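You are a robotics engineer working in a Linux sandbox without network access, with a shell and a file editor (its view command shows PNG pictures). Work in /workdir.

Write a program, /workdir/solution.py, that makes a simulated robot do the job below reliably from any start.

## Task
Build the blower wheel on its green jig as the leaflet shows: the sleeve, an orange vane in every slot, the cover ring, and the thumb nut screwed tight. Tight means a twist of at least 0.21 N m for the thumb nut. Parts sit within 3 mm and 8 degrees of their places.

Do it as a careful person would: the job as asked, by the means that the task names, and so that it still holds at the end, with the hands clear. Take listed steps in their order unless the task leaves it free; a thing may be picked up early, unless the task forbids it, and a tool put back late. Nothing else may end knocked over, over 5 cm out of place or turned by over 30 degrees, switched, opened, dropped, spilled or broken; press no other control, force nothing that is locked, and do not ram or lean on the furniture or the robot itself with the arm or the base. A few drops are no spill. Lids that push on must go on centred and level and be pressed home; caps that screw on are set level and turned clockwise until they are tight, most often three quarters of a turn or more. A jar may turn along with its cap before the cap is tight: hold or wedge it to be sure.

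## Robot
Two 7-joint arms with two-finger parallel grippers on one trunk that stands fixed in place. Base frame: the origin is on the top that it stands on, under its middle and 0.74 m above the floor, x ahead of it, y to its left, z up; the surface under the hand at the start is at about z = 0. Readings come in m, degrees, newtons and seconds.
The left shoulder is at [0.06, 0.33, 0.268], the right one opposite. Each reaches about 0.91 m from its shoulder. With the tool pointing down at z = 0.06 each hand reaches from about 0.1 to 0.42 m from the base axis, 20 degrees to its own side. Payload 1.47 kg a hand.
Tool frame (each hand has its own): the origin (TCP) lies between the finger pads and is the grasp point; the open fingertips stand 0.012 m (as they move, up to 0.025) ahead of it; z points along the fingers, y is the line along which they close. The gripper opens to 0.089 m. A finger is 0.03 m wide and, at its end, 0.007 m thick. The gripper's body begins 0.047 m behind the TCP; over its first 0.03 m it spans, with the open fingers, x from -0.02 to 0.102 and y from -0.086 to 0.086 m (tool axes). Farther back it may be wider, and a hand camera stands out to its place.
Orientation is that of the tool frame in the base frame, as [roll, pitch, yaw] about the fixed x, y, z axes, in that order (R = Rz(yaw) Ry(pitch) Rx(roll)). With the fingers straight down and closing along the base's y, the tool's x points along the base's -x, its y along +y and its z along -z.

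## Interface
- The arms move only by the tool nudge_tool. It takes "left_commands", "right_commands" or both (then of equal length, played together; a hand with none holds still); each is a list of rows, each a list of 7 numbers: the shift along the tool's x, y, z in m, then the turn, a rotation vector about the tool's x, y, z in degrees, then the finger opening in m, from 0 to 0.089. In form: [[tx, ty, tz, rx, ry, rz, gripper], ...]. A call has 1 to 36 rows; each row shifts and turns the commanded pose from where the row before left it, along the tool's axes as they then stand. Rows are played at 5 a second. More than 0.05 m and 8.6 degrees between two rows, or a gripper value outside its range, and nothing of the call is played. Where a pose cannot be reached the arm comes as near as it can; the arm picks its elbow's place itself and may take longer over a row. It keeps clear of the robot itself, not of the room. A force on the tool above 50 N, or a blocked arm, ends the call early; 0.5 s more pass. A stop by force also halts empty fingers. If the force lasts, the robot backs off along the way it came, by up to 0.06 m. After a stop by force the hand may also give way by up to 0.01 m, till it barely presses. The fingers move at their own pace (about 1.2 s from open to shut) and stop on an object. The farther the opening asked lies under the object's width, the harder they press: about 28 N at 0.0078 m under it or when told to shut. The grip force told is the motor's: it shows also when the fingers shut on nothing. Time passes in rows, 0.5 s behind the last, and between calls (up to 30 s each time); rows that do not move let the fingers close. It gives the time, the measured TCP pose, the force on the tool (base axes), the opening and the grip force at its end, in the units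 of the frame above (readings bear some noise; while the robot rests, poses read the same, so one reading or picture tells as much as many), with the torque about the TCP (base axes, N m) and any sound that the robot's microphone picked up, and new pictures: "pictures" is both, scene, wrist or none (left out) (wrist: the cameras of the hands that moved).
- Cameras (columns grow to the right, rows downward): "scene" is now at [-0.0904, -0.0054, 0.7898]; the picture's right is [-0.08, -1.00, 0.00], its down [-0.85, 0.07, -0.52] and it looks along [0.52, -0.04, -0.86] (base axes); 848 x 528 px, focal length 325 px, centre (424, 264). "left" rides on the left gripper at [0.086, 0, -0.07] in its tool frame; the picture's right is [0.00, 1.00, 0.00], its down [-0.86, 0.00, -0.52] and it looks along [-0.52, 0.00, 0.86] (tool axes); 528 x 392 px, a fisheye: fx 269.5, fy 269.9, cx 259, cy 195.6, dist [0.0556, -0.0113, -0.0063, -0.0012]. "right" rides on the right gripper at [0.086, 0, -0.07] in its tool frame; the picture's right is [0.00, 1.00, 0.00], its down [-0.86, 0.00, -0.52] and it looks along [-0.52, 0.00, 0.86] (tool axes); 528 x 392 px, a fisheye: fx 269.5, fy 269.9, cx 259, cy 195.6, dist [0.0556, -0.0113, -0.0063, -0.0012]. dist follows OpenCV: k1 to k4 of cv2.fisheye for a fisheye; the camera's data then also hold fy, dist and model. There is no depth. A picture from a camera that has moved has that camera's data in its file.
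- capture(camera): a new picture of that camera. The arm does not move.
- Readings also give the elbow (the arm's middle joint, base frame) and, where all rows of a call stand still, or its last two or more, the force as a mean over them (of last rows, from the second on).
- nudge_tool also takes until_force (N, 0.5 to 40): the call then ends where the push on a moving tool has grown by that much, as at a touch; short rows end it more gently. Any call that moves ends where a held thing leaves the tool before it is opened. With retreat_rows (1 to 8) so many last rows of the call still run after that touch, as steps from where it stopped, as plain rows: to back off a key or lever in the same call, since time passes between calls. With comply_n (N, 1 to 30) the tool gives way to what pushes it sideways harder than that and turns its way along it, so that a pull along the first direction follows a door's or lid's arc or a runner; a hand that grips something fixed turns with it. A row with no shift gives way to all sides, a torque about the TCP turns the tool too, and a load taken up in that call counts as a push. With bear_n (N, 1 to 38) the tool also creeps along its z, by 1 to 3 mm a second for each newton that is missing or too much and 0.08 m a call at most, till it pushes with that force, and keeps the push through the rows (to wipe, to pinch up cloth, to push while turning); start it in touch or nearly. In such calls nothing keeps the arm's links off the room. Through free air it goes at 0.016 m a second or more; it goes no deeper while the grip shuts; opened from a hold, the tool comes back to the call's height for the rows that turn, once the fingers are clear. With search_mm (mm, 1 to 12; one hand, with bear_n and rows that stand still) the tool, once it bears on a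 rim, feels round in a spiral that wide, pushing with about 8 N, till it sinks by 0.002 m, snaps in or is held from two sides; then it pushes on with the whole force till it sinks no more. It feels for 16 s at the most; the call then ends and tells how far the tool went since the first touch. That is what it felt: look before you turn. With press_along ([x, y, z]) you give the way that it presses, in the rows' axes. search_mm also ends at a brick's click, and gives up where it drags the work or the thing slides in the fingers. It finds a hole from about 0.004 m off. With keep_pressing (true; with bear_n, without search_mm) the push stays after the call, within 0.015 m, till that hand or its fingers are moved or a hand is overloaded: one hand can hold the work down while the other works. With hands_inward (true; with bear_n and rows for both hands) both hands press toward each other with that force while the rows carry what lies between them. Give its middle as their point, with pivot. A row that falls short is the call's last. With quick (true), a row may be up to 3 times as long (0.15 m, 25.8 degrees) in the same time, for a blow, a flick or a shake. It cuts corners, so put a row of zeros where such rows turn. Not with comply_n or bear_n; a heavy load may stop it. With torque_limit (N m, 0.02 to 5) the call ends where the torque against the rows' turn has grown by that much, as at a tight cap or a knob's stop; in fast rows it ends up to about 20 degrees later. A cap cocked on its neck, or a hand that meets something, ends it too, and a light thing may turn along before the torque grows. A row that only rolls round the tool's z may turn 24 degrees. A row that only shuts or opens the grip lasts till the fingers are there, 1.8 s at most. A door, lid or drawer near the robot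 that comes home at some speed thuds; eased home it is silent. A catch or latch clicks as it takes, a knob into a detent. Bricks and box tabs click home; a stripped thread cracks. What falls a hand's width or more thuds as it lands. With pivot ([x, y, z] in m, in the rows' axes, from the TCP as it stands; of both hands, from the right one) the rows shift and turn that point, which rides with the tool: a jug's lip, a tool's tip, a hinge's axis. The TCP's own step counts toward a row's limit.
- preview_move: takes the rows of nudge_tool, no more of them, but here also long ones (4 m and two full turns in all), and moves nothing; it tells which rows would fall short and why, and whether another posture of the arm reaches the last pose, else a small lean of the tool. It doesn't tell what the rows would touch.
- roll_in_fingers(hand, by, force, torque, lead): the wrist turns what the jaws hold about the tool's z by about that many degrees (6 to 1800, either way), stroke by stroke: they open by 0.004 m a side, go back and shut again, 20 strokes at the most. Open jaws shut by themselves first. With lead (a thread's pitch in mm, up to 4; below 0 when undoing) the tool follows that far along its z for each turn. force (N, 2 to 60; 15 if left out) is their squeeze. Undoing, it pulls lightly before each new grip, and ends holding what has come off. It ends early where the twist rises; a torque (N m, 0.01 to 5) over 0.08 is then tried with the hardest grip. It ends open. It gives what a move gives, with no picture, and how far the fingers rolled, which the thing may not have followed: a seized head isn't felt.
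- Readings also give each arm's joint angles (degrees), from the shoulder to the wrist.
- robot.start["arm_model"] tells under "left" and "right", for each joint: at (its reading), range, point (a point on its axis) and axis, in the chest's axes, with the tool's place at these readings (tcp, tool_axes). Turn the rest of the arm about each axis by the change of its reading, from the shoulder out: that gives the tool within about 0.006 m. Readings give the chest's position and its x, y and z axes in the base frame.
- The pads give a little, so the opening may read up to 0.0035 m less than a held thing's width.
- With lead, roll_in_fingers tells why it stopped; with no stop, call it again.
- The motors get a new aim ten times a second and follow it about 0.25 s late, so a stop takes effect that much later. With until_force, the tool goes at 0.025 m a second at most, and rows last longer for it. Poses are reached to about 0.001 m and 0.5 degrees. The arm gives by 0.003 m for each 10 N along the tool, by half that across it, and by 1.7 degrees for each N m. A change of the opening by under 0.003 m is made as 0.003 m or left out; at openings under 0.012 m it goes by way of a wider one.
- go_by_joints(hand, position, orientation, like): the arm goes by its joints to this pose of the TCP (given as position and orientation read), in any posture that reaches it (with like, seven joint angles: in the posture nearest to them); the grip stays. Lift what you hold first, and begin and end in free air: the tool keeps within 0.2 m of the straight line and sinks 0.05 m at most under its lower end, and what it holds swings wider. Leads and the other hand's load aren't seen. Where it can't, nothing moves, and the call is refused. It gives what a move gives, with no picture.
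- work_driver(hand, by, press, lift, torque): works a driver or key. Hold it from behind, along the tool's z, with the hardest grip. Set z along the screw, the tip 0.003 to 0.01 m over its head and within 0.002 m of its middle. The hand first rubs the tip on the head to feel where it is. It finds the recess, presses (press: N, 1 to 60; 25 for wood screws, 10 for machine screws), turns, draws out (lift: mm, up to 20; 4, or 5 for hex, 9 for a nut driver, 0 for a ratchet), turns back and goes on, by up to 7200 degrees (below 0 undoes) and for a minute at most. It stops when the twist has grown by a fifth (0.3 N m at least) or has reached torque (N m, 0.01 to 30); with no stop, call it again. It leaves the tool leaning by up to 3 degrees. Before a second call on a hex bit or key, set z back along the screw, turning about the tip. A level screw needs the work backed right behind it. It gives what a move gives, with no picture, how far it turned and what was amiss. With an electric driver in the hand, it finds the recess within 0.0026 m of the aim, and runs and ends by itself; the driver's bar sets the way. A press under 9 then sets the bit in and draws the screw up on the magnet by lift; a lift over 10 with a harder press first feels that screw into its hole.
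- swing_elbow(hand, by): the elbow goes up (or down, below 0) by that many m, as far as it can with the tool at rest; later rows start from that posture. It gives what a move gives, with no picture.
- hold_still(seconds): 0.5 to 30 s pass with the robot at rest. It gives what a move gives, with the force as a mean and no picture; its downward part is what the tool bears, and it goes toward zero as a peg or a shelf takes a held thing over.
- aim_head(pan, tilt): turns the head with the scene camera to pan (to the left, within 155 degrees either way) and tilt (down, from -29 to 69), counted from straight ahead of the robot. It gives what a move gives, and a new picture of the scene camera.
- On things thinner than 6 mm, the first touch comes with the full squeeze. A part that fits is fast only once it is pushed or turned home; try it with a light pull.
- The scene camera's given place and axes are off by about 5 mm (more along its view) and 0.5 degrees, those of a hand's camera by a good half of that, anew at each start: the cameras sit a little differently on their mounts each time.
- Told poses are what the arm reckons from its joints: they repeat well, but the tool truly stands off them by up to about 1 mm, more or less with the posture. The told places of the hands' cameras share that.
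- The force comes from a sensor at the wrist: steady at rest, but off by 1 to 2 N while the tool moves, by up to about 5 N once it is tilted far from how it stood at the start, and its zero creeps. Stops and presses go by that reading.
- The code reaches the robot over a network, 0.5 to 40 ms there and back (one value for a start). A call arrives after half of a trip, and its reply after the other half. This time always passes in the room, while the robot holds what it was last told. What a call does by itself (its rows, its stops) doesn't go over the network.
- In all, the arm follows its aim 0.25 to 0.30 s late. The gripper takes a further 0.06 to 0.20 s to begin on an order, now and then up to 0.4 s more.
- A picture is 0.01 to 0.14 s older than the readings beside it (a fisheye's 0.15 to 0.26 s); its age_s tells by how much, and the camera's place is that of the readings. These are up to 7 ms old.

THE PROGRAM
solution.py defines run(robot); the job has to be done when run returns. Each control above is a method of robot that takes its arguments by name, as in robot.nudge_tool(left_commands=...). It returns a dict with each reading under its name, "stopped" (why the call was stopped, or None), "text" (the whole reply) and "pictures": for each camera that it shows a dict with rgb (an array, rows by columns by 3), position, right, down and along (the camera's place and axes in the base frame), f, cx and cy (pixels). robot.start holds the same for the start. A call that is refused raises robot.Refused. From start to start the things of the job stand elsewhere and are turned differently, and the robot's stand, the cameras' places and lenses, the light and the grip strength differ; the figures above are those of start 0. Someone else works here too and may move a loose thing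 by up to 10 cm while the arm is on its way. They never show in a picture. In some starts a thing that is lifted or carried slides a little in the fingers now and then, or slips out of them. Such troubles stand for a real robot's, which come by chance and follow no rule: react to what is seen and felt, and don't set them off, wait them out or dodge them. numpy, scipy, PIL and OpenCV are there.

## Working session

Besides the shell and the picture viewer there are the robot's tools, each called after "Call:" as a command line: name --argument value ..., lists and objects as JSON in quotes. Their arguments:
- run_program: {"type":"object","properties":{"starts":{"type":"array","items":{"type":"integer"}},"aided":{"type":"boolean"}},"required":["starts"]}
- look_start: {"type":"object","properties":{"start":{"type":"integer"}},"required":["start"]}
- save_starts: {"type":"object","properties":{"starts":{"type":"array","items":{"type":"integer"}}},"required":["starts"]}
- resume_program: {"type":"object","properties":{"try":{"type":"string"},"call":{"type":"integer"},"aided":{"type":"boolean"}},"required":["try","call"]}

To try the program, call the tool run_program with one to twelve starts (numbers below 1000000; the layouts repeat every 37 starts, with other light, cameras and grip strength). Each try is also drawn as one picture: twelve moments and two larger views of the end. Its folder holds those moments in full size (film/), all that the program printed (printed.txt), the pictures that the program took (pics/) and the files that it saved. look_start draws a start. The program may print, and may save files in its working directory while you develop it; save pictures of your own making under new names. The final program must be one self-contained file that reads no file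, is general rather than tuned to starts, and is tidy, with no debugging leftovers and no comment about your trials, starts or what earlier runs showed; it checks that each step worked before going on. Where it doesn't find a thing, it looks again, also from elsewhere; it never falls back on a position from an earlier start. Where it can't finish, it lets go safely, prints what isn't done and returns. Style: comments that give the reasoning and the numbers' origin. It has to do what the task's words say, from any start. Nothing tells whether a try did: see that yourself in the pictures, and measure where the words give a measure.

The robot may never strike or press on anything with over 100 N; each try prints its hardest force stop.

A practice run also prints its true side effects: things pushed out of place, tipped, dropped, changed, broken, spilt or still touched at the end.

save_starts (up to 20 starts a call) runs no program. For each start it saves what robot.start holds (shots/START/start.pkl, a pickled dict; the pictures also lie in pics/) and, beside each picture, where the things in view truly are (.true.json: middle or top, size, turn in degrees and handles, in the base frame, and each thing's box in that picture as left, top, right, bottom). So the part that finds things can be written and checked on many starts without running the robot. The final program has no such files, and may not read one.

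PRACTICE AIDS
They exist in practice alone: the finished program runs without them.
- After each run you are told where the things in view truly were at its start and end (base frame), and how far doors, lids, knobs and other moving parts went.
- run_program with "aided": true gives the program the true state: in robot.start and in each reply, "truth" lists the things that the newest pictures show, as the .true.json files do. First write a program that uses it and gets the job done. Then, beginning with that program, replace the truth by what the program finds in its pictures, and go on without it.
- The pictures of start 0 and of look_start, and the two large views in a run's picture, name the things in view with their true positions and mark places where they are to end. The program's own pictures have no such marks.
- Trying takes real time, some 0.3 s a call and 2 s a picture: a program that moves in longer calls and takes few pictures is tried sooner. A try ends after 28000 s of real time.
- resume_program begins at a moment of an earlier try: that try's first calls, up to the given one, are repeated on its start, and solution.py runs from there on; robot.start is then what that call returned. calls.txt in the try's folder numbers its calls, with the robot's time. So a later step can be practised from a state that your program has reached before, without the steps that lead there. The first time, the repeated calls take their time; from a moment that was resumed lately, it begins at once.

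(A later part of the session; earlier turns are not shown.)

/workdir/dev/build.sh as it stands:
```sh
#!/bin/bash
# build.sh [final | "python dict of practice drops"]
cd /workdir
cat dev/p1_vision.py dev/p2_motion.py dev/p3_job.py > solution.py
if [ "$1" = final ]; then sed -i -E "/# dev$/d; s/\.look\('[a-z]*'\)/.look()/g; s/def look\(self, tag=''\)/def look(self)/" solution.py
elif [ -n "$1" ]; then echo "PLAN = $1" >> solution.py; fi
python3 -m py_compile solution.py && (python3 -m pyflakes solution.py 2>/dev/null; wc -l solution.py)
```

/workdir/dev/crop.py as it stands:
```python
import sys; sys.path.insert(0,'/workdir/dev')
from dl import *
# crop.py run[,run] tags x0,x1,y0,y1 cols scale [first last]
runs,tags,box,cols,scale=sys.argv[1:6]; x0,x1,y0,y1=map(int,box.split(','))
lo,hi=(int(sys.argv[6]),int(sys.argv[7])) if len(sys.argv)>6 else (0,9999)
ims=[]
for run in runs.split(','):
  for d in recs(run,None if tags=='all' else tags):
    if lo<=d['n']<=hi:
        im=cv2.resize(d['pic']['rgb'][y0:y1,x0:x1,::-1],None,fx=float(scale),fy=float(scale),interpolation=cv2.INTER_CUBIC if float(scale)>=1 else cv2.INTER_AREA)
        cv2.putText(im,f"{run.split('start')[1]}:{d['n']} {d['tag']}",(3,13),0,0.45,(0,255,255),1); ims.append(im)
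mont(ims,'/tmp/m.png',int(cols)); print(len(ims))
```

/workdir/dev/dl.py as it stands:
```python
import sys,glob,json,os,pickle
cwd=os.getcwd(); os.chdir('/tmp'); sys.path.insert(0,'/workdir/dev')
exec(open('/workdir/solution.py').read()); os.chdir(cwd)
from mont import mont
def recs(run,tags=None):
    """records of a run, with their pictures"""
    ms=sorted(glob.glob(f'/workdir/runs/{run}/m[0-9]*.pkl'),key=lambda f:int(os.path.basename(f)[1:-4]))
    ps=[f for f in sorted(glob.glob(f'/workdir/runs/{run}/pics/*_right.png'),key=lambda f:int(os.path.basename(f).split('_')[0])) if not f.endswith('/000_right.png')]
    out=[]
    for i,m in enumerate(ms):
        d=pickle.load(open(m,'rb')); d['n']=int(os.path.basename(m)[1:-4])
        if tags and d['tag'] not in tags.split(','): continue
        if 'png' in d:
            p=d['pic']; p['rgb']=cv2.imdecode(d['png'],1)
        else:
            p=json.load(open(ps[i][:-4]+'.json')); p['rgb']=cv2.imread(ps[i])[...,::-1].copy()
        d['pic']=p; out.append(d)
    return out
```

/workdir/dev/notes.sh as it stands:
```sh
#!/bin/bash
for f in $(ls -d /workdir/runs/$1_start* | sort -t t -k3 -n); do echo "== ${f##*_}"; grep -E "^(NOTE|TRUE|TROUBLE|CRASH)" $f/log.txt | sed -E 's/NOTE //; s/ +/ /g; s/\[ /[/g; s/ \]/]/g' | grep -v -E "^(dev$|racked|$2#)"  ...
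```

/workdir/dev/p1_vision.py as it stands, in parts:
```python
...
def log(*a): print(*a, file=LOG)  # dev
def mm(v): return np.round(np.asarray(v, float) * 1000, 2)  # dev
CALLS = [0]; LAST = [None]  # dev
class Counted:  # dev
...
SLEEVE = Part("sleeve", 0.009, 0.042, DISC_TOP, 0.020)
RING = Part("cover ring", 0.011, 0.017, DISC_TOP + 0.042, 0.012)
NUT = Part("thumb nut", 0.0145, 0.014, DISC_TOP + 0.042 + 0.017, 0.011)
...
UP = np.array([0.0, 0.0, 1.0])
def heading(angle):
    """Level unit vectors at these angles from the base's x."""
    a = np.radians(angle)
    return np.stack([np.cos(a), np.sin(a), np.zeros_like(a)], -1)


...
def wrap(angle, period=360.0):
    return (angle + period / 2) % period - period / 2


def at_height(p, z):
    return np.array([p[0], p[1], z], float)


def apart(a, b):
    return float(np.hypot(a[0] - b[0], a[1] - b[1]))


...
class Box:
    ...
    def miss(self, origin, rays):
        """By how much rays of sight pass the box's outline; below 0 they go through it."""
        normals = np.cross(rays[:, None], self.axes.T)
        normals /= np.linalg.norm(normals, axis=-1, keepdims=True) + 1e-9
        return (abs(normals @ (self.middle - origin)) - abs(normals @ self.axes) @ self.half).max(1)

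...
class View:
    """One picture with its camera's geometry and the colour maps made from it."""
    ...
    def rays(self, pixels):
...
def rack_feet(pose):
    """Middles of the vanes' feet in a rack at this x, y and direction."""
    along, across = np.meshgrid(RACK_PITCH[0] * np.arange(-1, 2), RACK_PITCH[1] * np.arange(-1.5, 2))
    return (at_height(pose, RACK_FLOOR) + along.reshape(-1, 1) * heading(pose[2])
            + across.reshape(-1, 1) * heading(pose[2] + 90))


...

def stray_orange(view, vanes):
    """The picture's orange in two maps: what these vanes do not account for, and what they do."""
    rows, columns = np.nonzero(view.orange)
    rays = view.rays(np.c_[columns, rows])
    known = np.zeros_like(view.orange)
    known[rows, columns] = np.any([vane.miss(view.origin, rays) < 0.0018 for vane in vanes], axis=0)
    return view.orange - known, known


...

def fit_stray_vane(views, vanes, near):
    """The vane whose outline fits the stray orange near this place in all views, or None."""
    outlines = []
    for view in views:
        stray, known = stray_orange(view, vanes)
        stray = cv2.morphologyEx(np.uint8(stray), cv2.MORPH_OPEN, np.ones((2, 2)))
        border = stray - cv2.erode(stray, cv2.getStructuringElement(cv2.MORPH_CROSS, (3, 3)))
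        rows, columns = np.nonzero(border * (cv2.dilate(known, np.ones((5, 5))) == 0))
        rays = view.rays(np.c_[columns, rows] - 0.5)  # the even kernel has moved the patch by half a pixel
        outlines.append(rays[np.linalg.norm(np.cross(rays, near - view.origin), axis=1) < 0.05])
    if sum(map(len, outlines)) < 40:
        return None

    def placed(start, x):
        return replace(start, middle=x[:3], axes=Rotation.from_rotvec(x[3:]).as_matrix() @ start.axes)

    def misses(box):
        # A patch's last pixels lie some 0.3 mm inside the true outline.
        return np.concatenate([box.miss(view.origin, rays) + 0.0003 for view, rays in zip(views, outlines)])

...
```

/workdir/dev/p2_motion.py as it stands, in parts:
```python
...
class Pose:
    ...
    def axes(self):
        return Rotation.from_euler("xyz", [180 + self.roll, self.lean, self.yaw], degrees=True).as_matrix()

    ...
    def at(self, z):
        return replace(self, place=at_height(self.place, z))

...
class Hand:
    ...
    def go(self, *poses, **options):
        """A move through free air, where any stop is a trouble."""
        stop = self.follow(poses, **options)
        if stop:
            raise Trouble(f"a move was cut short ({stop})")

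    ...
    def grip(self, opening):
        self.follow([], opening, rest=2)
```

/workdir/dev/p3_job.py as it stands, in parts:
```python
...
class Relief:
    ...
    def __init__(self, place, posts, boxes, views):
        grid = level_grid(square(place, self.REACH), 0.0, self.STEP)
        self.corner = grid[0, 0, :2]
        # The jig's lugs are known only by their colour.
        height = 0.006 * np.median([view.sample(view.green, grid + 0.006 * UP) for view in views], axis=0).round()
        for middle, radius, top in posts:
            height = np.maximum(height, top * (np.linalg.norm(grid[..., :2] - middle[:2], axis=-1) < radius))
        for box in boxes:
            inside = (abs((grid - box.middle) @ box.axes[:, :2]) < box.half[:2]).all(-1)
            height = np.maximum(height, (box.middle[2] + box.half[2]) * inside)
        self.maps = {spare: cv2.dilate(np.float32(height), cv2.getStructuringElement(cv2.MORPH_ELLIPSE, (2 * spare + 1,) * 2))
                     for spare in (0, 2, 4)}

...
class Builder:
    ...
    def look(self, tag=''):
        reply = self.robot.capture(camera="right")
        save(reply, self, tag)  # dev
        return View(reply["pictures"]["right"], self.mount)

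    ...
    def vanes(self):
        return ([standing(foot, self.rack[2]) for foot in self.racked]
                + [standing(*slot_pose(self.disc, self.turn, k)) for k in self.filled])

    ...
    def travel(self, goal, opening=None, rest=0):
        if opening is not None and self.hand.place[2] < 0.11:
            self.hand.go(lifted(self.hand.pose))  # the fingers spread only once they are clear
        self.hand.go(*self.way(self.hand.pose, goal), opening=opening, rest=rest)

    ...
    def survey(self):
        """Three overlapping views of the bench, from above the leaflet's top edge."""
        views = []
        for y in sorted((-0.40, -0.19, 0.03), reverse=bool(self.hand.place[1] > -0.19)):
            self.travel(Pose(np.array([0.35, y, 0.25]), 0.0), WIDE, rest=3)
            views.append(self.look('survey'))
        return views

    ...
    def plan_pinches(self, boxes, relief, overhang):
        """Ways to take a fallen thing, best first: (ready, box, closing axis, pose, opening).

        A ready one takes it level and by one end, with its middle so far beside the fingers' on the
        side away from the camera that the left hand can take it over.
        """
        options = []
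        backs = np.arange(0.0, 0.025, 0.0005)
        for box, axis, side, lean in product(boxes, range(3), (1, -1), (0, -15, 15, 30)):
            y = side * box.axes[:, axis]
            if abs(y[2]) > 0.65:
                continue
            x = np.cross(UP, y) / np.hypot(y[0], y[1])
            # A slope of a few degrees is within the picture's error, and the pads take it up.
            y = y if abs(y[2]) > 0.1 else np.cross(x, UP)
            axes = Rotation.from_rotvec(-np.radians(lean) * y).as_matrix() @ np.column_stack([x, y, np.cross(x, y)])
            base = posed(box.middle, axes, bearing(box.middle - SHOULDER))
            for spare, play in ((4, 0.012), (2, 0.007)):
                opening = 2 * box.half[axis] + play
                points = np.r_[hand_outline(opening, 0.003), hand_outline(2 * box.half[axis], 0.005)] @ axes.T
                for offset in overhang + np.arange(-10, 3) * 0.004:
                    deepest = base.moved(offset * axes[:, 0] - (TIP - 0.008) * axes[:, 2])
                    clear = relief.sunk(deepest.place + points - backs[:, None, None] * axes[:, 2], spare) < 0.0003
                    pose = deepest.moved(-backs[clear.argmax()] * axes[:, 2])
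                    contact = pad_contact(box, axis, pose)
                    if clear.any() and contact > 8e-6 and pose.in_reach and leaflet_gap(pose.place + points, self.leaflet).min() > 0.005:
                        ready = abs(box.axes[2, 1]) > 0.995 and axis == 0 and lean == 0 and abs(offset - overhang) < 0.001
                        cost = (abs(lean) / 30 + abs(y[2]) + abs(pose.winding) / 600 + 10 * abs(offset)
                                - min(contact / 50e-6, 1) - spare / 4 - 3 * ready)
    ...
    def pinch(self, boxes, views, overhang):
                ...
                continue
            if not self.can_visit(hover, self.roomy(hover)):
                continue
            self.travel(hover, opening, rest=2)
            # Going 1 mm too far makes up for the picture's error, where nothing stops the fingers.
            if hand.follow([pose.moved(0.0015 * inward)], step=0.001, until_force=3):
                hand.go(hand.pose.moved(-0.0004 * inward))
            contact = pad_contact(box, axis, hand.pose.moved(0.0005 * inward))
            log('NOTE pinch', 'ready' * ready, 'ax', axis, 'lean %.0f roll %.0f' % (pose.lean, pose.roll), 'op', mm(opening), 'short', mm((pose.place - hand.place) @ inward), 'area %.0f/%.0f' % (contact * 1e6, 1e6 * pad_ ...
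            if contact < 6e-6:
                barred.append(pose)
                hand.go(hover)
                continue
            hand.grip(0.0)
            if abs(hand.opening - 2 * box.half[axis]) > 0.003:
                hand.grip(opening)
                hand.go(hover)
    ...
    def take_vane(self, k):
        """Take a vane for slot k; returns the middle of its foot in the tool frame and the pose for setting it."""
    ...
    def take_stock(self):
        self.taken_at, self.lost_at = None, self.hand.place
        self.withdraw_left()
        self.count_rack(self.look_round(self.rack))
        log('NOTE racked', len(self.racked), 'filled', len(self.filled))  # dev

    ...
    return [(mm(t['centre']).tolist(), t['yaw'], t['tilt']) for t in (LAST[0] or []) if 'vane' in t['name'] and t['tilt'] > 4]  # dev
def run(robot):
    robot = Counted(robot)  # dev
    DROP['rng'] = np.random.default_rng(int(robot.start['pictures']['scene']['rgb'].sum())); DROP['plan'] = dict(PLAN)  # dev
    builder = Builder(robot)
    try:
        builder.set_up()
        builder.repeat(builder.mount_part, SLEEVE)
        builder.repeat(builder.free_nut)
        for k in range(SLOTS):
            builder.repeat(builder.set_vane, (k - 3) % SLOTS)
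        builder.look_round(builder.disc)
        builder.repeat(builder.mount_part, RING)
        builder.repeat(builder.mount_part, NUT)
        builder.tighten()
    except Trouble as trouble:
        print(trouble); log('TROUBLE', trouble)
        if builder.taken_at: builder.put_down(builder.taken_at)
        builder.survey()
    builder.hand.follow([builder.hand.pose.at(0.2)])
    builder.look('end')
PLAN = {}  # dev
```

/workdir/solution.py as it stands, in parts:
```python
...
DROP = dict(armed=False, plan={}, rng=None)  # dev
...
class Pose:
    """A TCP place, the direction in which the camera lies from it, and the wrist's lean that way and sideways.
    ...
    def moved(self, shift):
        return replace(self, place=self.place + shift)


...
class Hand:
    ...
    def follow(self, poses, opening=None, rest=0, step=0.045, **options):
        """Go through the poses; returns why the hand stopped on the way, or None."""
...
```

```bash
cd /workdir; python3 - <<'E'
p='dev/p1_vision.py'; s=open(p).read()
a=s.index("    outlines = []\n    for view in views:\n        stray, known"); b=s.index("    if sum(map(len, outlines)) < 40:")
s=s[:a]+"    outlines = [stray_outline(view, vanes, near) for view in views]\n"+s[b:]
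s=s.replace('''def fit_stray_vane(views, vanes, near):''','''def stray_outline(view, vanes, near):
    """Rays to the outline of the stray orange near this place, where its redness has fallen to a half."""
    stray, known = stray_orange(view, vanes)
    rows, columns = np.nonzero(stray)
    stray[rows, columns] = np.linalg.norm(np.cross(view.rays(np.c_[columns, rows]), near - view.origin), axis=1) < 0.05
    core = cv2.erode(stray, np.ones((3, 3))) > 0
    if not core.any():
        return np.zeros((0, 3))
    excess = cv2.GaussianBlur(view.redness, (0, 0), 0.6) - 0.5 * np.median(view.redness[core])
    usable = (cv2.dilate(np.float32(core), np.ones((7, 7))) > 0) & (cv2.dilate(known, np.ones((5, 5))) == 0)
    points = []
    for step in np.eye(2, dtype=int):
        beyond = np.roll(excess, -step, axis=(0, 1))
        crossed = usable & (excess * beyond < 0)
        points.append(np.argwhere(crossed) + (excess[crossed] / (excess - beyond)[crossed])[:, None] * step)
    return view.rays(np.concatenate(points)[:, ::-1])


def fit_stray_vane(views, vanes, near):''')
s=s.replace('''        # A patch's last pixels lie some 0.3 mm inside the true outline.
        return np.concatenate([box.miss(view.origin, rays) + 0.0003 for''','''        return np.concatenate([box.miss(view.origin, rays) + SW[0] for''')
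s=s.replace("def stray_orange(view","SW=[0.0]  # dev\ndef stray_orange(view")
open(p,'w').write(s)
p='dev/p3_job.py'; s=open(p).read()
s=s.replace("'ready' * ready","'ready' * bool(ready)")
s=s.replace("""        builder.survey()
    builder.hand.follow""","""        builder.survey()
    except Exception:  # dev
        import traceback; log('CRASH', traceback.format_exc()[-400:].replace('\\n', '|')); return  # dev
    builder.hand.follow""")
open(p,'w').write(s)
E
./dev/build.sh; cat > dev/strays.py <<'E'
import sys; sys.path.insert(0,'/workdir/dev')
from dl import *
class R: start=pickle.load(open('/workdir/shots/16/start.pkl','rb'))
def builder(d):
    b=Builder(R); b.disc,b.turn,b.mount,b.rack,b.leaflet,b.racked,b.filled=(d[k] for k in 'disc turn mount rack leaflet racked filled'.split())
    b.loose={p:d['loose'][p.name] for p in (SLEEVE,RING,NUT) if p.name in d['loose']}
    return b
def cases(runs):
    """(run, builder, views, truth) for each fit"""
    for pat in runs:
      for r in sorted(glob.glob(f'/workdir/runs/{pat}*')):
        r=os.path.basename(r); L=open(f'/workdir/runs/{r}/log.txt').read().split('\n'); ns=[]; D=None
        for l in L:
            if l.endswith('look round'): ns.append(int(l.split()[0]))
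            if l.startswith('TRUE'):
                D=D or {d['n']:d for d in recs(r,'round')}
                ds=[D[n] for n in ns[-3:]]; b=builder(ds[-1]); T=eval(l[5:])
                if T: yield r,ns[-1],b,[View(d['pic'],d['mount']) for d in ds],min(T,key=lambda t:apart(np.array(t[0])/1000,ds[1]['place']))
if __name__=='__main__':
    C=list(cases(sys.argv[1].split(',')))
    for sw in eval(sys.argv[2]):
        SW[0]=sw; out=[]
        for r,n,b,V,T in C:
            c=np.array(T[0])/1000; box=fit_stray_vane(V,b.vanes(),at_height(c+0.004,0.015))
            if box is None: out.append(f'{r[9:]}:{n} None'); continue
            out.append(f"{r[9:]}:{n} {mm(box.middle-c).round(1).tolist()} t{np.degrees(np.arcsin(abs(box.axes[2,2]))):.0f}/{abs(T[2]-90)} r{np.degrees(np.arcsin(abs(box.axes[2,0]))):.0f}")
        print(sw,' | '.join(out))
E
python3 dev/strays.py 023 "(0,0.0002,0.0004)"; python3 dev/crop.py 023_start23,023_start24 round 179,359,50,210 9 0.88 0 75
```

```text
1405 solution.py
0 22:59 [0.5, -0.6, 0.7] t20/20 r0 | 23:59 [0.8, 1.5, 0.3] t8/8 r14 | 23:230 [0.6, 1.5, 0.3] t8/8 r15 | 24:59 [0.0, 0.6, 0.3] t0/0 r0 | 24:236 [-0.2, 0.7, 0.9] t0/0 r0 | 24:257 [0.1, -0.0, 0.4] t0/0 r0 | 25:86 [-0.2, -0.1, 0.6] t0/0 r1
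0.0002 22:59 [0.5, -0.5, 0.9] t20/20 r0 | 23:59 [0.9, 1.5, 0.4] t8/8 r12 | 23:230 [0.6, 1.6, 0.4] t7/8 r13 | 24:59 [0.2, 0.6, 0.8] t0/0 r0 | 24:236 [-0.1, 0.6, 1.2] t0/0 r1 | 24:257 [0.1, 0.0, 0.6] t0/0 r0 | 25:86 [-0.2, -0.1, 0.8] t0/0 r1
0.0004 22:59 [0.5, -0.4, 1.2] t19/20 r1 | 23:59 [1.0, 1.5, 0.6] t9/8 r10 | 23:230 [0.6, 1.6, 0.7] t7/8 r11 | 24:59 [0.4, 0.7, 1.3] t1/0 r0 | 24:236 [-0.0, 0.6, 1.7] t0/0 r1 | 24:257 [0.1, 0.0, 0.9] t0/0 r1 | 25:86 [-0.2, -0.1, 1.0] t0/0 r1
12
```

```bash
cd /workdir; python3 - <<'E'
p='dev/p1_vision.py'; s=open(p).read()
s=s.replace(" + SW[0] for"," for").replace("SW=[0.0]  # dev\n","")
open(p,'w').write(s)
p='dev/strays.py'; s=open(p).read()
s=s.replace("for sw in eval(sys.argv[2]):","for sw in (0,):").replace("SW[0]=sw; ","")
open(p,'w').write(s)
p='dev/p3_job.py'; s=open(p).read()
s=s.replace("(1, -1), (0, -15, 15, 30)):","(1, -1), (0, -15, 15, -28, 28, 42)):")
s=s.replace("for spare, play in ((4, 0.012), (2, 0.007)):","for spare, play in ((4, 0.012), (2, 0.008), (1, 0.005)):")
s=s.replace("for spare in (0, 2, 4)}","for spare in (0, 1, 2, 4)}")
s=s.replace("""                for offset in overhang + np.arange(-10, 3) * 0.004:""","""                for offset in overhang + np.arange(-14, 4) * 0.003:""")
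s=s.replace("""        backs = np.arange(0.0, 0.025, 0.0005)""","""        backs = np.arange(0.0, 0.02, 0.0005)""")
open(p,'w').write(s)
E
cat > dev/mk.py <<'E'
# mk.py run call test.py : solution.py that goes on from that look with the test's body
import sys,pickle,subprocess,numpy as np
run,n,test=sys.argv[1:4]; subprocess.run(['/workdir/dev/build.sh']+sys.argv[4:5],stdout=subprocess.DEVNULL)
d=pickle.load(open(f'/workdir/runs/{run}/m{int(n):03d}.pkl','rb'))
st={k:d[k] for k in 'disc turn mount rack leaflet racked filled loose'.split()}
open('/workdir/solution.py','a').write(f'''
def run(robot):
    robot = Counted(robot); CALLS[0] = {n}
    b = Builder(robot); st = pickle.loads({pickle.dumps(st)!r})
    b.__dict__.update(st); b.loose = {{p: st['loose'][p.name] for p in (SLEEVE, RING, NUT) if p.name in st['loose']}}
    if b.filled: b.wheel_top = 0.07
    DROP['plan'] = dict(PLAN); DROP['rng'] = np.random.default_rng(1)
    try: test(b)
    except Exception:
        import traceback; log('CRASH', traceback.format_exc()[-300:].replace('\\n', '|'))
'''+open(test).read())
E
cat > /tmp/loop.py <<'E'
SEED=1; N=12
def test(b):
    rng=np.random.default_rng(SEED); hand=b.hand; b.lost_at=hand.place
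    for i in range(N):
        for _ in range(4):
            try:
                held,seat=b.take_vane(8); break
            except Dropped as t:
                log('NOTE',t); b.take_stock()
        hand.follow([],rest=2); b.look('held')
        t=[np.array(t['centre']) for t in LAST[0] if 'vane' in t['name'] and t['centre'][2]>0.1]
        log('NOTE OK',i,mm((t[0]-hand.felt_place)@hand.felt_axes-held+[0,0,0.021]).round(1) if t else None,'t',hand.reply['time_s'])
        foot=rack_feet(b.rack)[rng.integers(12)]
        p=Pose(at_height(foot,0.075),0.); b.travel(p); DROP['rng']=rng; DROP['armed']=True
        try: b.travel(Pose(at_height(b.disc,0.11)+0.058*heading(rng.uniform(-100,100)),rng.uniform(-60,150)).moved(0.0*UP))
        except Dropped: pass
        b.lost_at=hand.place; b.taken_at=None
E
python3 dev/mk.py 023_start24 257 /tmp/loop.py
```

```text
(no output)
```

Call:
resume_program --try "023_start24" --call 257 --aided true

```text
start 24: the program ran to its end; ended at 902 s after 147 calls; force stops 0; side effects: none; picture: runs/024_start24/film.png
truly, at the start (base frame, m): orange vane middle [0.234, -0.363, 0.027], turned 0.0 degrees; orange vane middle [0.234, -0.401, 0.027], turned 0.0 degrees; orange vane middle [0.234, -0.439, 0.027], turned 0.0 degrees; orange vane middle [0.234, -0.477, 0.027], turned 0.0 degrees; orange vane middle [0.29, -0.363, 0.027], turned 0.0 degrees; orange vane middle [0.29, -0.401, 0.027], turned 0.0 degrees; orange vane middle [0.29, -0.439, 0.027], turned 0.0 degrees; orange vane middle [0.29, -0.477, 0.027], turned 0.0 degrees; orange vane middle [0.346, -0.363, 0.027], turned 0.0 degrees; orange vane middle [0.346, -0.401, 0.027], turned 0.0 degrees; orange vane middle [0.346, -0.439,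 0.027], turned 0.0 degrees; orange vane middle [0.346, -0.477, 0.027], turned 0.0 degrees; spacer sleeve middle [0.388, -0.367, 0.021], turned -52.0 degrees; cover ring middle [0.347, -0.009, 0.009], turned -141.0 degrees; thumb nut middle [0.445, -0.387, 0.007], turned 106.0 degrees; leaflet middle [0.577, -0.141, 0.133], turned -92.0 degrees
truly, at the end (base frame, m): orange vane middle [0.304, -0.175, 0.046], turned 95.0 degrees; orange vane middle [0.394, -0.355, 0.001], turned -149.0 degrees; orange vane middle [0.274, -0.283, 0.046], turned -55.0 degrees; orange vane middle [0.333, -0.225, 0.046], turned 35.0 degrees; orange vane middle [0.303, -0.275, 0.046], turned -25.0 degrees; orange vane middle [0.325, -0.254, 0.046], turned 5.0 degrees; orange vane middle [0.325, -0.196, 0.046], turned 65.0 degrees; orange vane middle [0.246, -0.175, 0.046], turned -25.0 degrees; orange vane middle [0.275, -0.167, 0.046], turned 125.0 degrees; orange vane middle [0.224, -0.196, 0.046], turned 4.0 degrees; orange vane middle [0.217, -0.225, 0.046], turned 35.0 degrees; orange vane middle [0.224, -0.254, 0.046], turned 65.0 degrees; spacer sleeve middle [0.275, -0.225, 0.046], turned -26.0 degrees; cover ring middle [0.347, -0.009, 0.009], turned -141.0 degrees; thumb nut middle [0.445, -0.387, 0.007], turned 106.0 degrees; wheel disc middle [0.275, -0.225, 0.053], turned -90.0 degrees
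```

```bash
cd /workdir; dev/notes.sh 024 "spots|vise"
```

```text
== start24
fit [190.11 -76.93 1.14] len [-0.88 0.47 -0.01] n [-0.01 -0.01 1.] 1.0 0.99 [190, 156, 182]
TRUE [([190.0, -77.0, 1.0], 62.0, 90)]
pinch ready ax 0 lean 0 roll 0 op 38.0 short 0.06 area 42/42 rise 0.17
vise 0.002 [0.3 0.2 0.4]
OK 0 [0.1 0. -0.3] t 626.2
dev drop 4 [345. -289.5 165.4]
fit [388.07 -358.34 1.61] len [0.52 -0.85 -0.01] n [0.02 -0.01 1.] 1.0 0.99 [196, 194, 164]
TRUE [([388.0, -359.0, 1.0], -149.0, 90)]
pinch ready ax 0 lean 0 roll 0 op 31.0 short 0.24 area 42/42 rise -0.19
the fingers did not get hold of it
fit [395.99 -353.41 1.46] len [-0.52 0.86 0.01] n [0. -0.01 1.] 1.0 0.99 [198, 198, 162]
TRUE [([396.0, -354.0, 1.0], -149.0, 90)]
pinch ready ax 0 lean 0 roll 0 op 38.0 short -0.27 area 42/42 rise -0.13
the fingers did not get hold of it
fit [404.74 -348.52 1.8] len [0.52 -0.86 -0.02] n [0. -0.02 1.] 1.0 0.99 [200, 196, 160]
TRUE [([405.0, -349.0, 1.0], -149.0, 90)]
pinch ready ax 0 lean 0 roll 0 op 38.0 short -0.25 area 42/42 rise -0.39
the fingers did not get hold of it
fit [411.75 -344.41 1.22] len [-0.52 0.86 0.01] n [0. -0.01 1.] 1.0 1.0 [198, 196, 160]
TRUE [([412.0, -345.0, 1.0], -149.0, 90)]
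pinch ready ax 0 lean 0 roll 0 op 38.0 short -0.03 area 36/42 rise 0.07
the fingers did not get hold of it
OK 1 None t 897.0
```

```bash
cd /workdir; grep -n -B3 -A4 "NOTE pinch" runs/024_start24/log.txt | grep -v -E "NOTE|^--" | sed -E 's/ +/ /g; s/T=\[[^]]*\]//' | cut -c1-190 | head -24; grep "NOTE fit" -c runs/024_start24/log.txt; tail -3 runs/024_start24/calls.txt
```

```text
16- 271 t=573 p=[175.9 -69.5 50.4] y=152 l=0 e=[-0.1 -0.1 0.6] F=[-0.8 0. 0.1]  op=0.0376 q7=-37.9 
17- 272 t=579 p=[175.9 -69.4 24.6] y=152 l=0 e=[-0.1 0. 1.3] F=[-0.3 0.1 0.3]  op=0.0376 q7=-35.5 stopped in row 27 (right hand): the force on the tool changed by as much as was asked; the c
18- 273 t=579 p=[175.8 -69.5 24.6] y=152 l=0 e=[-0.1 -0.1 -0.4] F=[-0.4 0.1 0.3]  op=0.0376 q7=-35.5 
20- 274 t=581 p=[176.4 -69.5 25.3] y=152 l=0 e=[ 0.5 -0.1 0.4] F=[0.2 0.3 2.7]  op=0.026 q7=-35.7 
21- 275 t=582 p=[176.1 -69.4 40.2] y=152 l=0 e=[0.2 0. 0.2] F=[-0.6 0.1 -0.2]  op=0.026 q7=-37.3 
22- 276 t=585 p=[304.9 -59.7 234.5] y=180 l=0 e=[-0.1 0.3 -0.5] F=[-0.7 0.2 0. ]  op=0.026 q7=-86.0 
23- 277 t=590 p=[339.4 5.2 210.6] y=0 l=0 e=[ 0.5 -0.2 0.1] F=[0.5 0.8 0.3]  op=0.0156 q7=-66.9 
59- 310 t=670 p=[ 395.9 -372.3 50.4] y=-59 l=0 e=[-0.5 -0.3 0.5] F=[-0.8 0. -0.1]  op=0.0308 q7=92.2 
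60- 311 t=676 p=[ 396.6 -372.2 24.9] y=-59 l=0 e=[ 0.2 -0.2 1.5] F=[-1.1 -0.1 0.1]  op=0.0308 q7=94.5 stopped in row 27 (right hand): the force on the tool changed by as much as was asked; t
61- 312 t=677 p=[ 396.6 -372.2 24.9] y=-59 l=-0 e=[ 0. 0. -0.4] F=[-0.9 -0.2 0.3]  op=0.0308 q7=94.5 
63- 313 t=679 p=[ 396.8 -372.2 26.2] y=-59 l=-0 e=[0.2 0. 1. ] F=[-0.6 -0.1 4. ]  op=0.0 q7=94.3 
64- 314 t=681 p=[ 396.6 -372.3 26.7] y=-59 l=-0 e=[ 0. -0.1 1.5] F=[-0.9 -0.3 1.7]  op=0.0308 q7=94.2 
65- 315 t=682 p=[ 395.5 -372.4 49.6] y=-59 l=0 e=[-0.9 -0.4 -0.3] F=[-0.8 -0.3 -0.2]  op=0.0308 q7=91.6 
90- 336 t=736 p=[ 404.3 -366.9 50.1] y=-59 l=0 e=[0. 0.2 0.3] F=[-0.7 0. 0.2]  op=0.0384 q7=90.4 
91- 337 t=742 p=[ 404.2 -367.2 24.3] y=-59 l=0 e=[-0. -0.1 1. ] F=[-0.5 0. 0.6]  op=0.0384 q7=92.6 stopped in row 27 (right hand): the force on the tool changed by as much as was asked; the 
92- 338 t=743 p=[ 404.2 -367.2 24.3] y=-59 l=-0 e=[ 0. 0. -0.4] F=[-0.3 0.1 0.6]  op=0.0384 q7=92.6 
94- 339 t=745 p=[ 405. -367. 26.2] y=-59 l=-0 e=[0.8 0.2 1.6] F=[-0.8 0. 5. ]  op=0.0 q7=92.4 
95- 340 t=747 p=[ 404.7 -367. 26.3] y=-59 l=-0 e=[0.5 0.2 1.7] F=[-0.7 0. 0. ]  op=0.0381 q7=92.4 
96- 341 t=748 p=[ 403.4 -367. 49.4] y=-59 l=0 e=[-0.8 0.1 -0.4] F=[-0.6 0.3 0.2]  op=0.0381 q7=89.7 
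121- 362 t=803 p=[ 412.9 -362.6 50.2] y=-59 l=0 e=[-0.1 -0.4 0.3] F=[-0.4 0. 0.1]  op=0.0376 q7=88.3 
122- 363 t=809 p=[ 413.5 -362.1 24.4] y=-59 l=0 e=[0.5 0.1 1. ] F=[-0.9 0. 1. ]  op=0.0376 q7=90.8 stopped in row 27 (right hand): the force on the tool changed by as much as was asked; the 
123- 364 t=810 p=[ 413.5 -362.2 24.4] y=-59 l=0 e=[ 0. -0.1 -0.4] F=[-0.7 0. 0.4]  op=0.0376 q7=90.8 
125- 365 t=812 p=[ 414.5 -362.4 26.1] y=-59 l=0 e=[ 1. -0.3 1.4] F=[0. 0. 4.5]  op=0.0 q7=90.6 
126- 366 t=814 p=[ 414.2 -362.4 26.3] y=-59 l=0 e=[ 0.7 -0.3 1.6] F=[-0.6 -0.1 -0.2]  op=0.0381 q7=90.5 
5
401 897.0 s nudge_tool
402 897.0 s capture
403 901.6 s nudge_tool
```

```bash
cd /workdir; grep "look round" runs/024_start24/log.txt | sed -n 4,6p; cat > /tmp/pt.py <<'E'
def test(b):
    hand=b.hand
    def where():
        b.look('t'); t=[t for t in LAST[0] if 'vane' in t['name'] and t['tilt']>30]
        return np.array(t[0]['centre']),t[0]['yaw']
    c,yaw=np.array([0.388,-0.3585,0.001]),-149
    b.travel(Pose(at_height(c,0.06),-59.),0.036,rest=2)
    for roll,press,close in [(0,6,0.024),(0,6,0.0),(0,0,0.024),(0,12,0.0),(1,6,0.0),(-1,6,0.0),(0,0,0.0),(0,6,0.0),(0,6,0.024)]:
        y=-59+wrap(yaw+90+59,180)
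        g=Pose(at_height(c,0.025)+0.016*heading(y),y,0,roll)
        hand.go(g.moved(0.006*UP),opening=0.036,rest=2); T0=hand.torque.copy(); F0=hand.force.copy()
        hand.follow([g.moved(-0.003*UP)],step=0.001,until_force=3)
        if press: hand.follow([],rest=4,bear_n=press)
        s=f"roll {roll} press {press} close {close}: z {mm(hand.felt_place[2])} F {(hand.force-F0)[2]:.1f} T {((hand.torque-T0)@hand.axes).round(2)}"
        if press: hand.follow([],close,rest=4,bear_n=press)
        else: hand.grip(close)
        s+=f" | z {mm(hand.felt_place[2])} F {(hand.force-F0)[2]:.1f} op {hand.opening} grip {hand.reply['right_grip_force']}"
        try:
            hand.go(hand.pose.moved(0.008*UP),step=0.004,rest=5); c2,_=where(); s+=f" | lifted {c2[2]} op {hand.opening}"
        except Dropped: s+=' dropped'
        hand.follow([hand.pose.at(0.026)],step=0.002); hand.grip(0.036); hand.go(hand.pose.at(0.06))
        c,yaw=where(); log('NOTE',s,mm(c[:2]),yaw)
E
python3 dev/mk.py 024_start24 $(grep "look round" runs/024_start24/log.txt | sed -n 6p | awk '{print $1}') /tmp/pt.py
```

```text
  304 look round
  306 look round
  308 look round
```

Call:
resume_program --try "024_start24" --call 308 --aided true

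```text
start 24: the program ran to its end; ended at 706 s after 33 calls; force stops 0; side effects: bw vane2 is still touched; picture: runs/025_start24/film.png
truly, at the start (base frame, m): orange vane middle [0.234, -0.363, 0.027], turned 0.0 degrees; orange vane middle [0.234, -0.401, 0.027], turned 0.0 degrees; orange vane middle [0.234, -0.439, 0.027], turned 0.0 degrees; orange vane middle [0.234, -0.477, 0.027], turned 0.0 degrees; orange vane middle [0.29, -0.363, 0.027], turned 0.0 degrees; orange vane middle [0.29, -0.401, 0.027], turned 0.0 degrees; orange vane middle [0.29, -0.439, 0.027], turned 0.0 degrees; orange vane middle [0.29, -0.477, 0.027], turned 0.0 degrees; orange vane middle [0.346, -0.363, 0.027], turned 0.0 degrees; orange vane middle [0.346, -0.401, 0.027], turned 0.0 degrees; orange vane middle [0.346, -0.439, 0.027], turned 0.0 degrees; orange vane middle [0.346, -0.477, 0.027], turned 0.0 degrees; spacer sleeve middle [0.388, -0.367, 0.021], turned -52.0 degrees; cover ring middle [0.347, -0.009, 0.009], turned -141.0 degrees; thumb nut middle [0.445, -0.387, 0.007], turned 106.0 degrees; leaflet middle [0.577, -0.141, 0.133], turned -92.0 degrees
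truly, at the end (base frame, m): orange vane middle [0.304, -0.175, 0.046], turned 95.0 degrees; orange vane middle [0.391, -0.356, 0.001], turned -149.0 degrees; orange vane middle [0.274, -0.283, 0.046], turned -55.0 degrees; orange vane middle [0.333, -0.225, 0.046], turned 35.0 degrees; orange vane middle [0.303, -0.275, 0.046], turned -25.0 degrees; orange vane middle [0.325, -0.254, 0.046], turned 5.0 degrees; orange vane middle [0.325, -0.196, 0.046], turned 65.0 degrees; orange vane middle [0.246, -0.175, 0.046], turned -25.0 degrees; orange vane middle [0.275, -0.167, 0.046], turned 125.0 degrees; orange vane middle [0.224, -0.196, 0.046], turned 4.0 degrees; orange vane middle [0.217, -0.225, 0.046], turned 35.0 degrees; orange vane middle [0.224, -0.254, 0.046], turned 65.0 degrees; spacer sleeve middle [0.275, -0.225, 0.046], turned -26.0 degrees; cover ring middle [0.347, -0.009, 0.009], turned -141.0 degrees; thumb nut middle [0.445, -0.387, 0.007], turned 106.0 degrees; wheel disc middle [0.275, -0.225, 0.053], turned -90.0 degrees
```

```bash
cd /workdir; dev/notes.sh 025 "spots|vise" 220
```

```text
== start24
roll 0 press 6 close 0.024: z 27.9 F 6.0 T [-0.14 -0.1 -0.01] | z 26.4 F 5.7 op 0.0245 grip 1.0 | lifted 0.001 op 0.024 [389. -359.] -149.0
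roll 0 press 6 close 0.0: z 24.5 F 3.4 T [-0.05 -0.04 0.01] | z 26.2 F 5.8 op 0.0 grip 22.2 dropped [391. -357.] -148.0
roll 0 press 0 close 0.024: z 24.6 F 0.4 T [-0.08 -0.01 0.01] | z 26.3 F 4.9 op 0.0245 grip 1.2 | lifted 0.001 op 0.024 [388. -358.] -149.0
CRASH ^^^| File "solution.py", line 1429, in test| if press: hand.follow([],close,rest=4,bear_n=press)| ~~~~~~~~~~~^^^^^^^^^^^^^^^^^^^^^^^^^^^^^^| File "solution.py", line 716, in follow| raise Dropped("it slipped out of
```

```bash
cd /workdir; cat > /tmp/pt.py <<'E'
def test(b):
    hand=b.hand
    def felt(): return np.round([wrap(a) for a in Rotation.from_matrix(hand.felt_axes).as_euler('xyz',degrees=True)-[180,0,0]][:2],1)
    b.travel(Pose(np.array([0.39,-0.30,0.06]),-59.),0.036,rest=2)
    for op,roll,lean in [(0.036,r,0) for r in (-2,-1,0,1,2)]+[(0.036,0,l) for l in (-2,2)]+[(o,0,0) for o in (0.06,0.045,0.026,0.014)]:
        g=Pose(np.array([0.39,-0.30,0.025]),-59.,lean,roll)
        hand.go(g.moved(0.004*UP),opening=op,rest=5); T0=hand.torque.copy(); F0=hand.force.copy()
        hand.follow([],rest=14,bear_n=8)
        log(f"NOTE op {op} roll {roll} lean {lean} felt {felt()}: z {mm(hand.felt_place[2])} F {(hand.force-F0)[2]:.1f} T {((hand.torque-T0)@hand.axes).round(2)}")
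    hand.go(hand.pose.at(0.06))
E
python3 dev/mk.py 024_start24 308 /tmp/pt.py; python3 dev/crop.py 024_start24 held 150,370,130,392 1 2.2 0 300;  python3 - <<'E'
import cv2,glob,numpy as np,pickle
D=[pickle.load(open(f,'rb')) for f in sorted(glob.glob('/workdir/runs/022_start9/m*.pkl'))]
ims=[]
for d in D:
    if d['tag'] in('show','vise','released','above'):
        im=cv2.imdecode(d['png'],1)[110:330,150:370,::-1]; ims.append(cv2.resize(np.uint8(255*(im/255)**0.5),None,fx=1.6,fy=1.6,interpolation=cv2.INTER_CUBIC))
cv2.imwrite('/tmp/m.png',np.hstack(ims))
E
```

```text
1Traceback (most recent call last):
  File "<stdin>", line 7, in <module>
    return _nx.concatenate(arrs, 1, dtype=dtype, casting=casting)
           ~~~~~~~~~~~~~~~^^^^^^^^^^^^^^^^^^^^^^^^^^^^^^^^^^^^^^^
ValueError: need at least one array to concatenate
```

Call:
resume_program --try "024_start24" --call 308

```text
start 24: the program ran to its end; ended at 724 s after 24 calls; force stops 0; side effects: none; picture: runs/026_start24/film.png
truly, at the start (base frame, m): orange vane middle [0.234, -0.363, 0.027], turned 0.0 degrees; orange vane middle [0.234, -0.401, 0.027], turned 0.0 degrees; orange vane middle [0.234, -0.439, 0.027], turned 0.0 degrees; orange vane middle [0.234, -0.477, 0.027], turned 0.0 degrees; orange vane middle [0.29, -0.363, 0.027], turned 0.0 degrees; orange vane middle [0.29, -0.401, 0.027], turned 0.0 degrees; orange vane middle [0.29, -0.439, 0.027], turned 0.0 degrees; orange vane middle [0.29, -0.477, 0.027], turned 0.0 degrees; orange vane middle [0.346, -0.363, 0.027], turned 0.0 degrees; orange vane middle [0.346, -0.401, 0.027], turned 0.0 degrees; orange vane middle [0.346, -0.439, 0.027], turned 0.0 degrees; orange vane middle [0.346, -0.477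, 0.027], turned 0.0 degrees; spacer sleeve middle [0.388, -0.367, 0.021], turned -52.0 degrees; cover ring middle [0.347, -0.009, 0.009], turned -141.0 degrees; thumb nut middle [0.445, -0.387, 0.007], turned 106.0 degrees; leaflet middle [0.577, -0.141, 0.133], turned -92.0 degrees
truly, at the end (base frame, m): orange vane middle [0.304, -0.175, 0.046], turned 95.0 degrees; orange vane middle [0.388, -0.359, 0.001], turned -149.0 degrees; orange vane middle [0.274, -0.283, 0.046], turned -55.0 degrees; orange vane middle [0.333, -0.225, 0.046], turned 35.0 degrees; orange vane middle [0.303, -0.275, 0.046], turned -25.0 degrees; orange vane middle [0.325, -0.254, 0.046], turned 5.0 degrees; orange vane middle [0.325, -0.196, 0.046], turned 65.0 degrees; orange vane middle [0.246, -0.175, 0.046], turned -25.0 degrees; orange vane middle [0.275, -0.167, 0.046], turned 125.0 degrees; orange vane middle [0.224, -0.196, 0.046], turned 4.0 degrees; orange vane middle [0.217, -0.225, 0.046], turned 35.0 degrees; orange vane middle [0.224, -0.254, 0.046], turned 65.0 degrees; spacer sleeve middle [0.275, -0.225, 0.046], turned -26.0 degrees; cover ring middle [0.347, -0.009, 0.009], turned -141.0 degrees; thumb nut middle [0.445, -0.387, 0.007], turned 106.0 degrees; wheel disc middle [0.275, -0.225, 0.053], turned -90.0 degrees
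```

```bash
cd /workdir; dev/notes.sh 026 "spots|vise" 220
```

```text
== start24
op 0.036 roll -2 lean 0 felt [-1.3 0.]: z 23.9 F 7.7 T [0.14 -0.06 -0.01]
op 0.036 roll -1 lean 0 felt [-1. -0.1]: z 24.1 F 8.7 T [0.19 -0.16 0.01]
op 0.036 roll 0 lean 0 felt [-0.4 0.]: z 24.5 F 7.2 T [-0.02 -0.06 -0.]
op 0.036 roll 1 lean 0 felt [0.5 0.]: z 24.6 F 8.3 T [-0.26 -0.04 0.04]
op 0.036 roll 2 lean 0 felt [1.8 -0.1]: z 25.1 F 8.8 T [-0.23 -0.16 -0.04]
op 0.036 roll 0 lean -2 felt [0.2 -1.6]: z 24.9 F 8.1 T [-0.18 -0.12 0.03]
op 0.036 roll 0 lean 2 felt [0.2 1.3]: z 24.7 F 10.4 T [-0.13 0.1 0.02]
op 0.06 roll 0 lean 0 felt [-0.2 0.]: z 20.9 F 8.2 T [-0.12 -0.01 0.01]
op 0.045 roll 0 lean 0 felt [0.3 0.2]: z 23.2 F 8.3 T [-0.08 0.15 -0.02]
op 0.026 roll 0 lean 0 felt [0. 0.1]: z 25.3 F 8.3 T [-0.02 0.01 0.01]
op 0.014 roll 0 lean 0 felt [0. 0.1]: z 25.4 F 8.6 T [-0.07 0.02 0.02]
```

View /tmp/m.png

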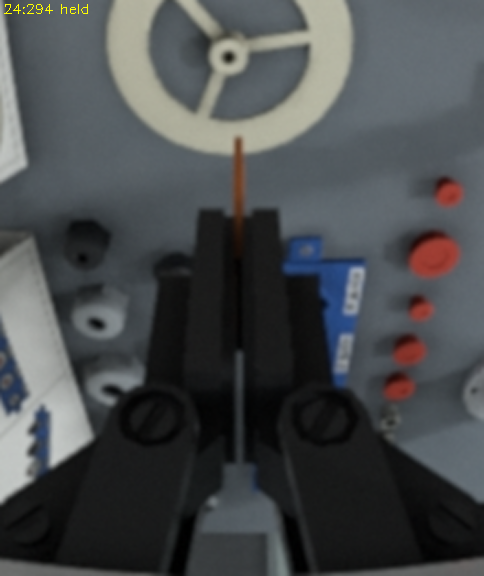

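```bash
cd /workdir; cat > /tmp/pt.py <<'E'
TR=[(r,p,c,o) for (p,c,o) in [(0,0.0,0.031),(8,0.0,0.031),(8,0.024,0.031),(16,0.024,0.031),(0,0.024,0.031)] for r in (-0.5,0,-1.2)]
def test(b):
    hand=b.hand
    def where():
        b.look('t'); t=[t for t in LAST[0] if 'vane' in t['name'] and t['tilt']>30]
        return np.array(t[0]['centre']),t[0]['yaw']
    c,yaw=np.array([0.405,-0.349,0.001]),-149
    b.travel(Pose(at_height(c,0.06),-59.),0.036,rest=2)
    for roll,press,close,op in TR:
        y=-59+wrap(yaw+90+59,180)
        g=Pose(at_height(c,0.025)+0.016*heading(y),y,0,roll)
        hand.go(g.moved(0.006*UP),opening=op,rest=4); T0=hand.torque.copy(); F0=hand.force.copy()
        hand.follow([g.moved(-0.003*UP)],step=0.001,until_force=3)
        if press: hand.follow([],rest=8,bear_n=press)
        s=f"roll {roll} press {press} close {close}: z {mm(hand.felt_place[2])} F {(hand.force-F0)[2]:.1f} T {((hand.torque-T0)@hand.axes)[:2].round(2)}"
        try:
            hand.follow([],close,rest=4,**({'bear_n':press} if press else {}))
            s+=f" | z {mm(hand.felt_place[2])} F {(hand.force-F0)[2]:.1f} op {hand.opening} grip {hand.reply['right_grip_force']}"
            hand.go(hand.pose.moved(0.008*UP),step=0.004,rest=5); c2,_=where(); s+=f" | lifted {c2[2]}"
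            if c2[2]>0.004: hand.go(Pose(np.array([0.405,-0.349,0.034])+0.016*heading(y),y)); hand.go(hand.pose.at(0.027))
        except Dropped: s+=' dropped'
        hand.grip(0.036); hand.go(hand.pose.at(0.06))
        c0=c; c,yaw=where(); log('NOTE',s,mm(c-c0)[:2],yaw)
        if apart(c,[0.405,-0.349])>0.03: break
E
python3 dev/mk.py 024_start24 360 /tmp/pt.py
```

```text
(no output)
```

Call:
resume_program --try "024_start24" --call 360 --aided true

```text
start 24: the program ran to its end; ended at 955 s after 115 calls; force stops 0; side effects: none; picture: runs/027_start24/film.png
truly, at the start (base frame, m): orange vane middle [0.234, -0.363, 0.027], turned 0.0 degrees; orange vane middle [0.234, -0.401, 0.027], turned 0.0 degrees; orange vane middle [0.234, -0.439, 0.027], turned 0.0 degrees; orange vane middle [0.234, -0.477, 0.027], turned 0.0 degrees; orange vane middle [0.29, -0.363, 0.027], turned 0.0 degrees; orange vane middle [0.29, -0.401, 0.027], turned 0.0 degrees; orange vane middle [0.29, -0.439, 0.027], turned 0.0 degrees; orange vane middle [0.29, -0.477, 0.027], turned 0.0 degrees; orange vane middle [0.346, -0.363, 0.027], turned 0.0 degrees; orange vane middle [0.346, -0.401, 0.027], turned 0.0 degrees; orange vane middle [0.346, -0.439, 0.027], turned 0.0 degrees; orange vane middle [0.346, -0.477, 0.027], turned 0.0 degrees; spacer sleeve middle [0.388, -0.367, 0.021], turned -52.0 degrees; cover ring middle [0.347, -0.009, 0.009], turned -141.0 degrees; thumb nut middle [0.445, -0.387, 0.007], turned 106.0 degrees; leaflet middle [0.577, -0.141, 0.133], turned -92.0 degrees
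truly, at the end (base frame, m): orange vane middle [0.304, -0.175, 0.046], turned 95.0 degrees; orange vane middle [0.4, -0.35, 0.001], turned -156.0 degrees; orange vane middle [0.274, -0.283, 0.046], turned -55.0 degrees; orange vane middle [0.333, -0.225, 0.046], turned 35.0 degrees; orange vane middle [0.303, -0.275, 0.046], turned -25.0 degrees; orange vane middle [0.325, -0.254, 0.046], turned 5.0 degrees; orange vane middle [0.325, -0.196, 0.046], turned 65.0 degrees; orange vane middle [0.246, -0.175, 0.046], turned -25.0 degrees; orange vane middle [0.275, -0.167, 0.046], turned 125.0 degrees; orange vane middle [0.224, -0.196, 0.046], turned 4.0 degrees; orange vane middle [0.217, -0.225, 0.046], turned 35.0 degrees; orange vane middle [0.224, -0.254, 0.046], turned 65.0 degrees; spacer sleeve middle [0.275, -0.225, 0.046], turned -26.0 degrees; cover ring middle [0.347, -0.009, 0.009], turned -141.0 degrees; thumb nut middle [0.445, -0.387, 0.007], turned 106.0 degrees; wheel disc middle [0.275, -0.225, 0.053], turned -90.0 degrees
```

```bash
cd /workdir; dev/notes.sh 027 "spots|vise" 220
```

```text
== start24
roll -0.5 press 0 close 0.0: z 25.1 F 1.3 T [-0.02 -0.03] | z 26.1 F 4.9 op 0.0 grip 22.1 dropped [-8. -5.] -149.0
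roll 0 press 0 close 0.0: z 25.0 F 0.5 T [0.05 -0.06] | z 26.1 F 4.6 op 0.0 grip 22.1 dropped [4. 3.] -149.0
roll -1.2 press 0 close 0.0: z 25.3 F 0.1 T [0.02 0.02] | z 26.2 F 2.8 op 0.0 grip 22.2 dropped [-8. -5.] -149.0
roll -0.5 press 8 close 0.0: z 24.6 F 7.8 T [-0.01 -0.05] dropped [-5. -3.] -151.0
roll 0 press 8 close 0.0: z 24.9 F 3.1 T [0. -0.04] | z 26.0 F 10.8 op 0.0 grip 5.5 dropped [1. 0.] -151.0
roll -1.2 press 8 close 0.0: z 24.7 F 7.4 T [0.13 -0.07] | z 26.1 F 6.8 op 0.0 grip 22.2 dropped [-2. -1.] -155.0
roll -0.5 press 8 close 0.024: z 24.4 F 6.0 T [0.07 -0.05] | z 26.8 F 5.6 op 0.0213 grip 1.3 dropped [1. 1.] -155.0
roll 0 press 8 close 0.024: z 24.8 F 5.6 T [-0.07 -0.07] | z 26.7 F 9.7 op 0.0207 grip 1.4 dropped [0. 3.] -156.0
roll -1.2 press 8 close 0.024: z 24.5 F 10.4 T [0.02 -0.08] dropped [8. 3.] -156.0
roll -0.5 press 16 close 0.024: z 24.5 F 20.8 T [-0.12 -0.18] | z 26.6 F 16.1 op 0.0228 grip 3.3 dropped [0. 1.] -156.0
roll 0 press 16 close 0.024: z 23.6 F 7.3 T [0.01 -0.05] | z 25.7 F 10.5 op 0.024 grip 0.1 dropped [2. 2.] -156.0
roll -1.2 press 16 close 0.024: z 25.0 F 18.9 T [-0.06 -0.16] dropped [3. 1.] -156.0
roll -0.5 press 0 close 0.024: z 25.0 F 0.7 T [0.03 -0.01] | z 26.5 F 4.9 op 0.024 grip 0.4 | lifted 0.001 [-2. -1.] -156.0
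roll 0 press 0 close 0.024: z 24.9 F 0.8 T [0.05 -0.01] | z 26.2 F 6.4 op 0.024 grip 0.5 | lifted 0.001 [1. 0.] -156.0
roll -1.2 press 0 close 0.024: z 25.0 F 0.5 T [-0.04 -0.01] | z 26.3 F 4.2 op 0.024 grip 0.6 | lifted 0.001 [0. 0.] -156.0
```

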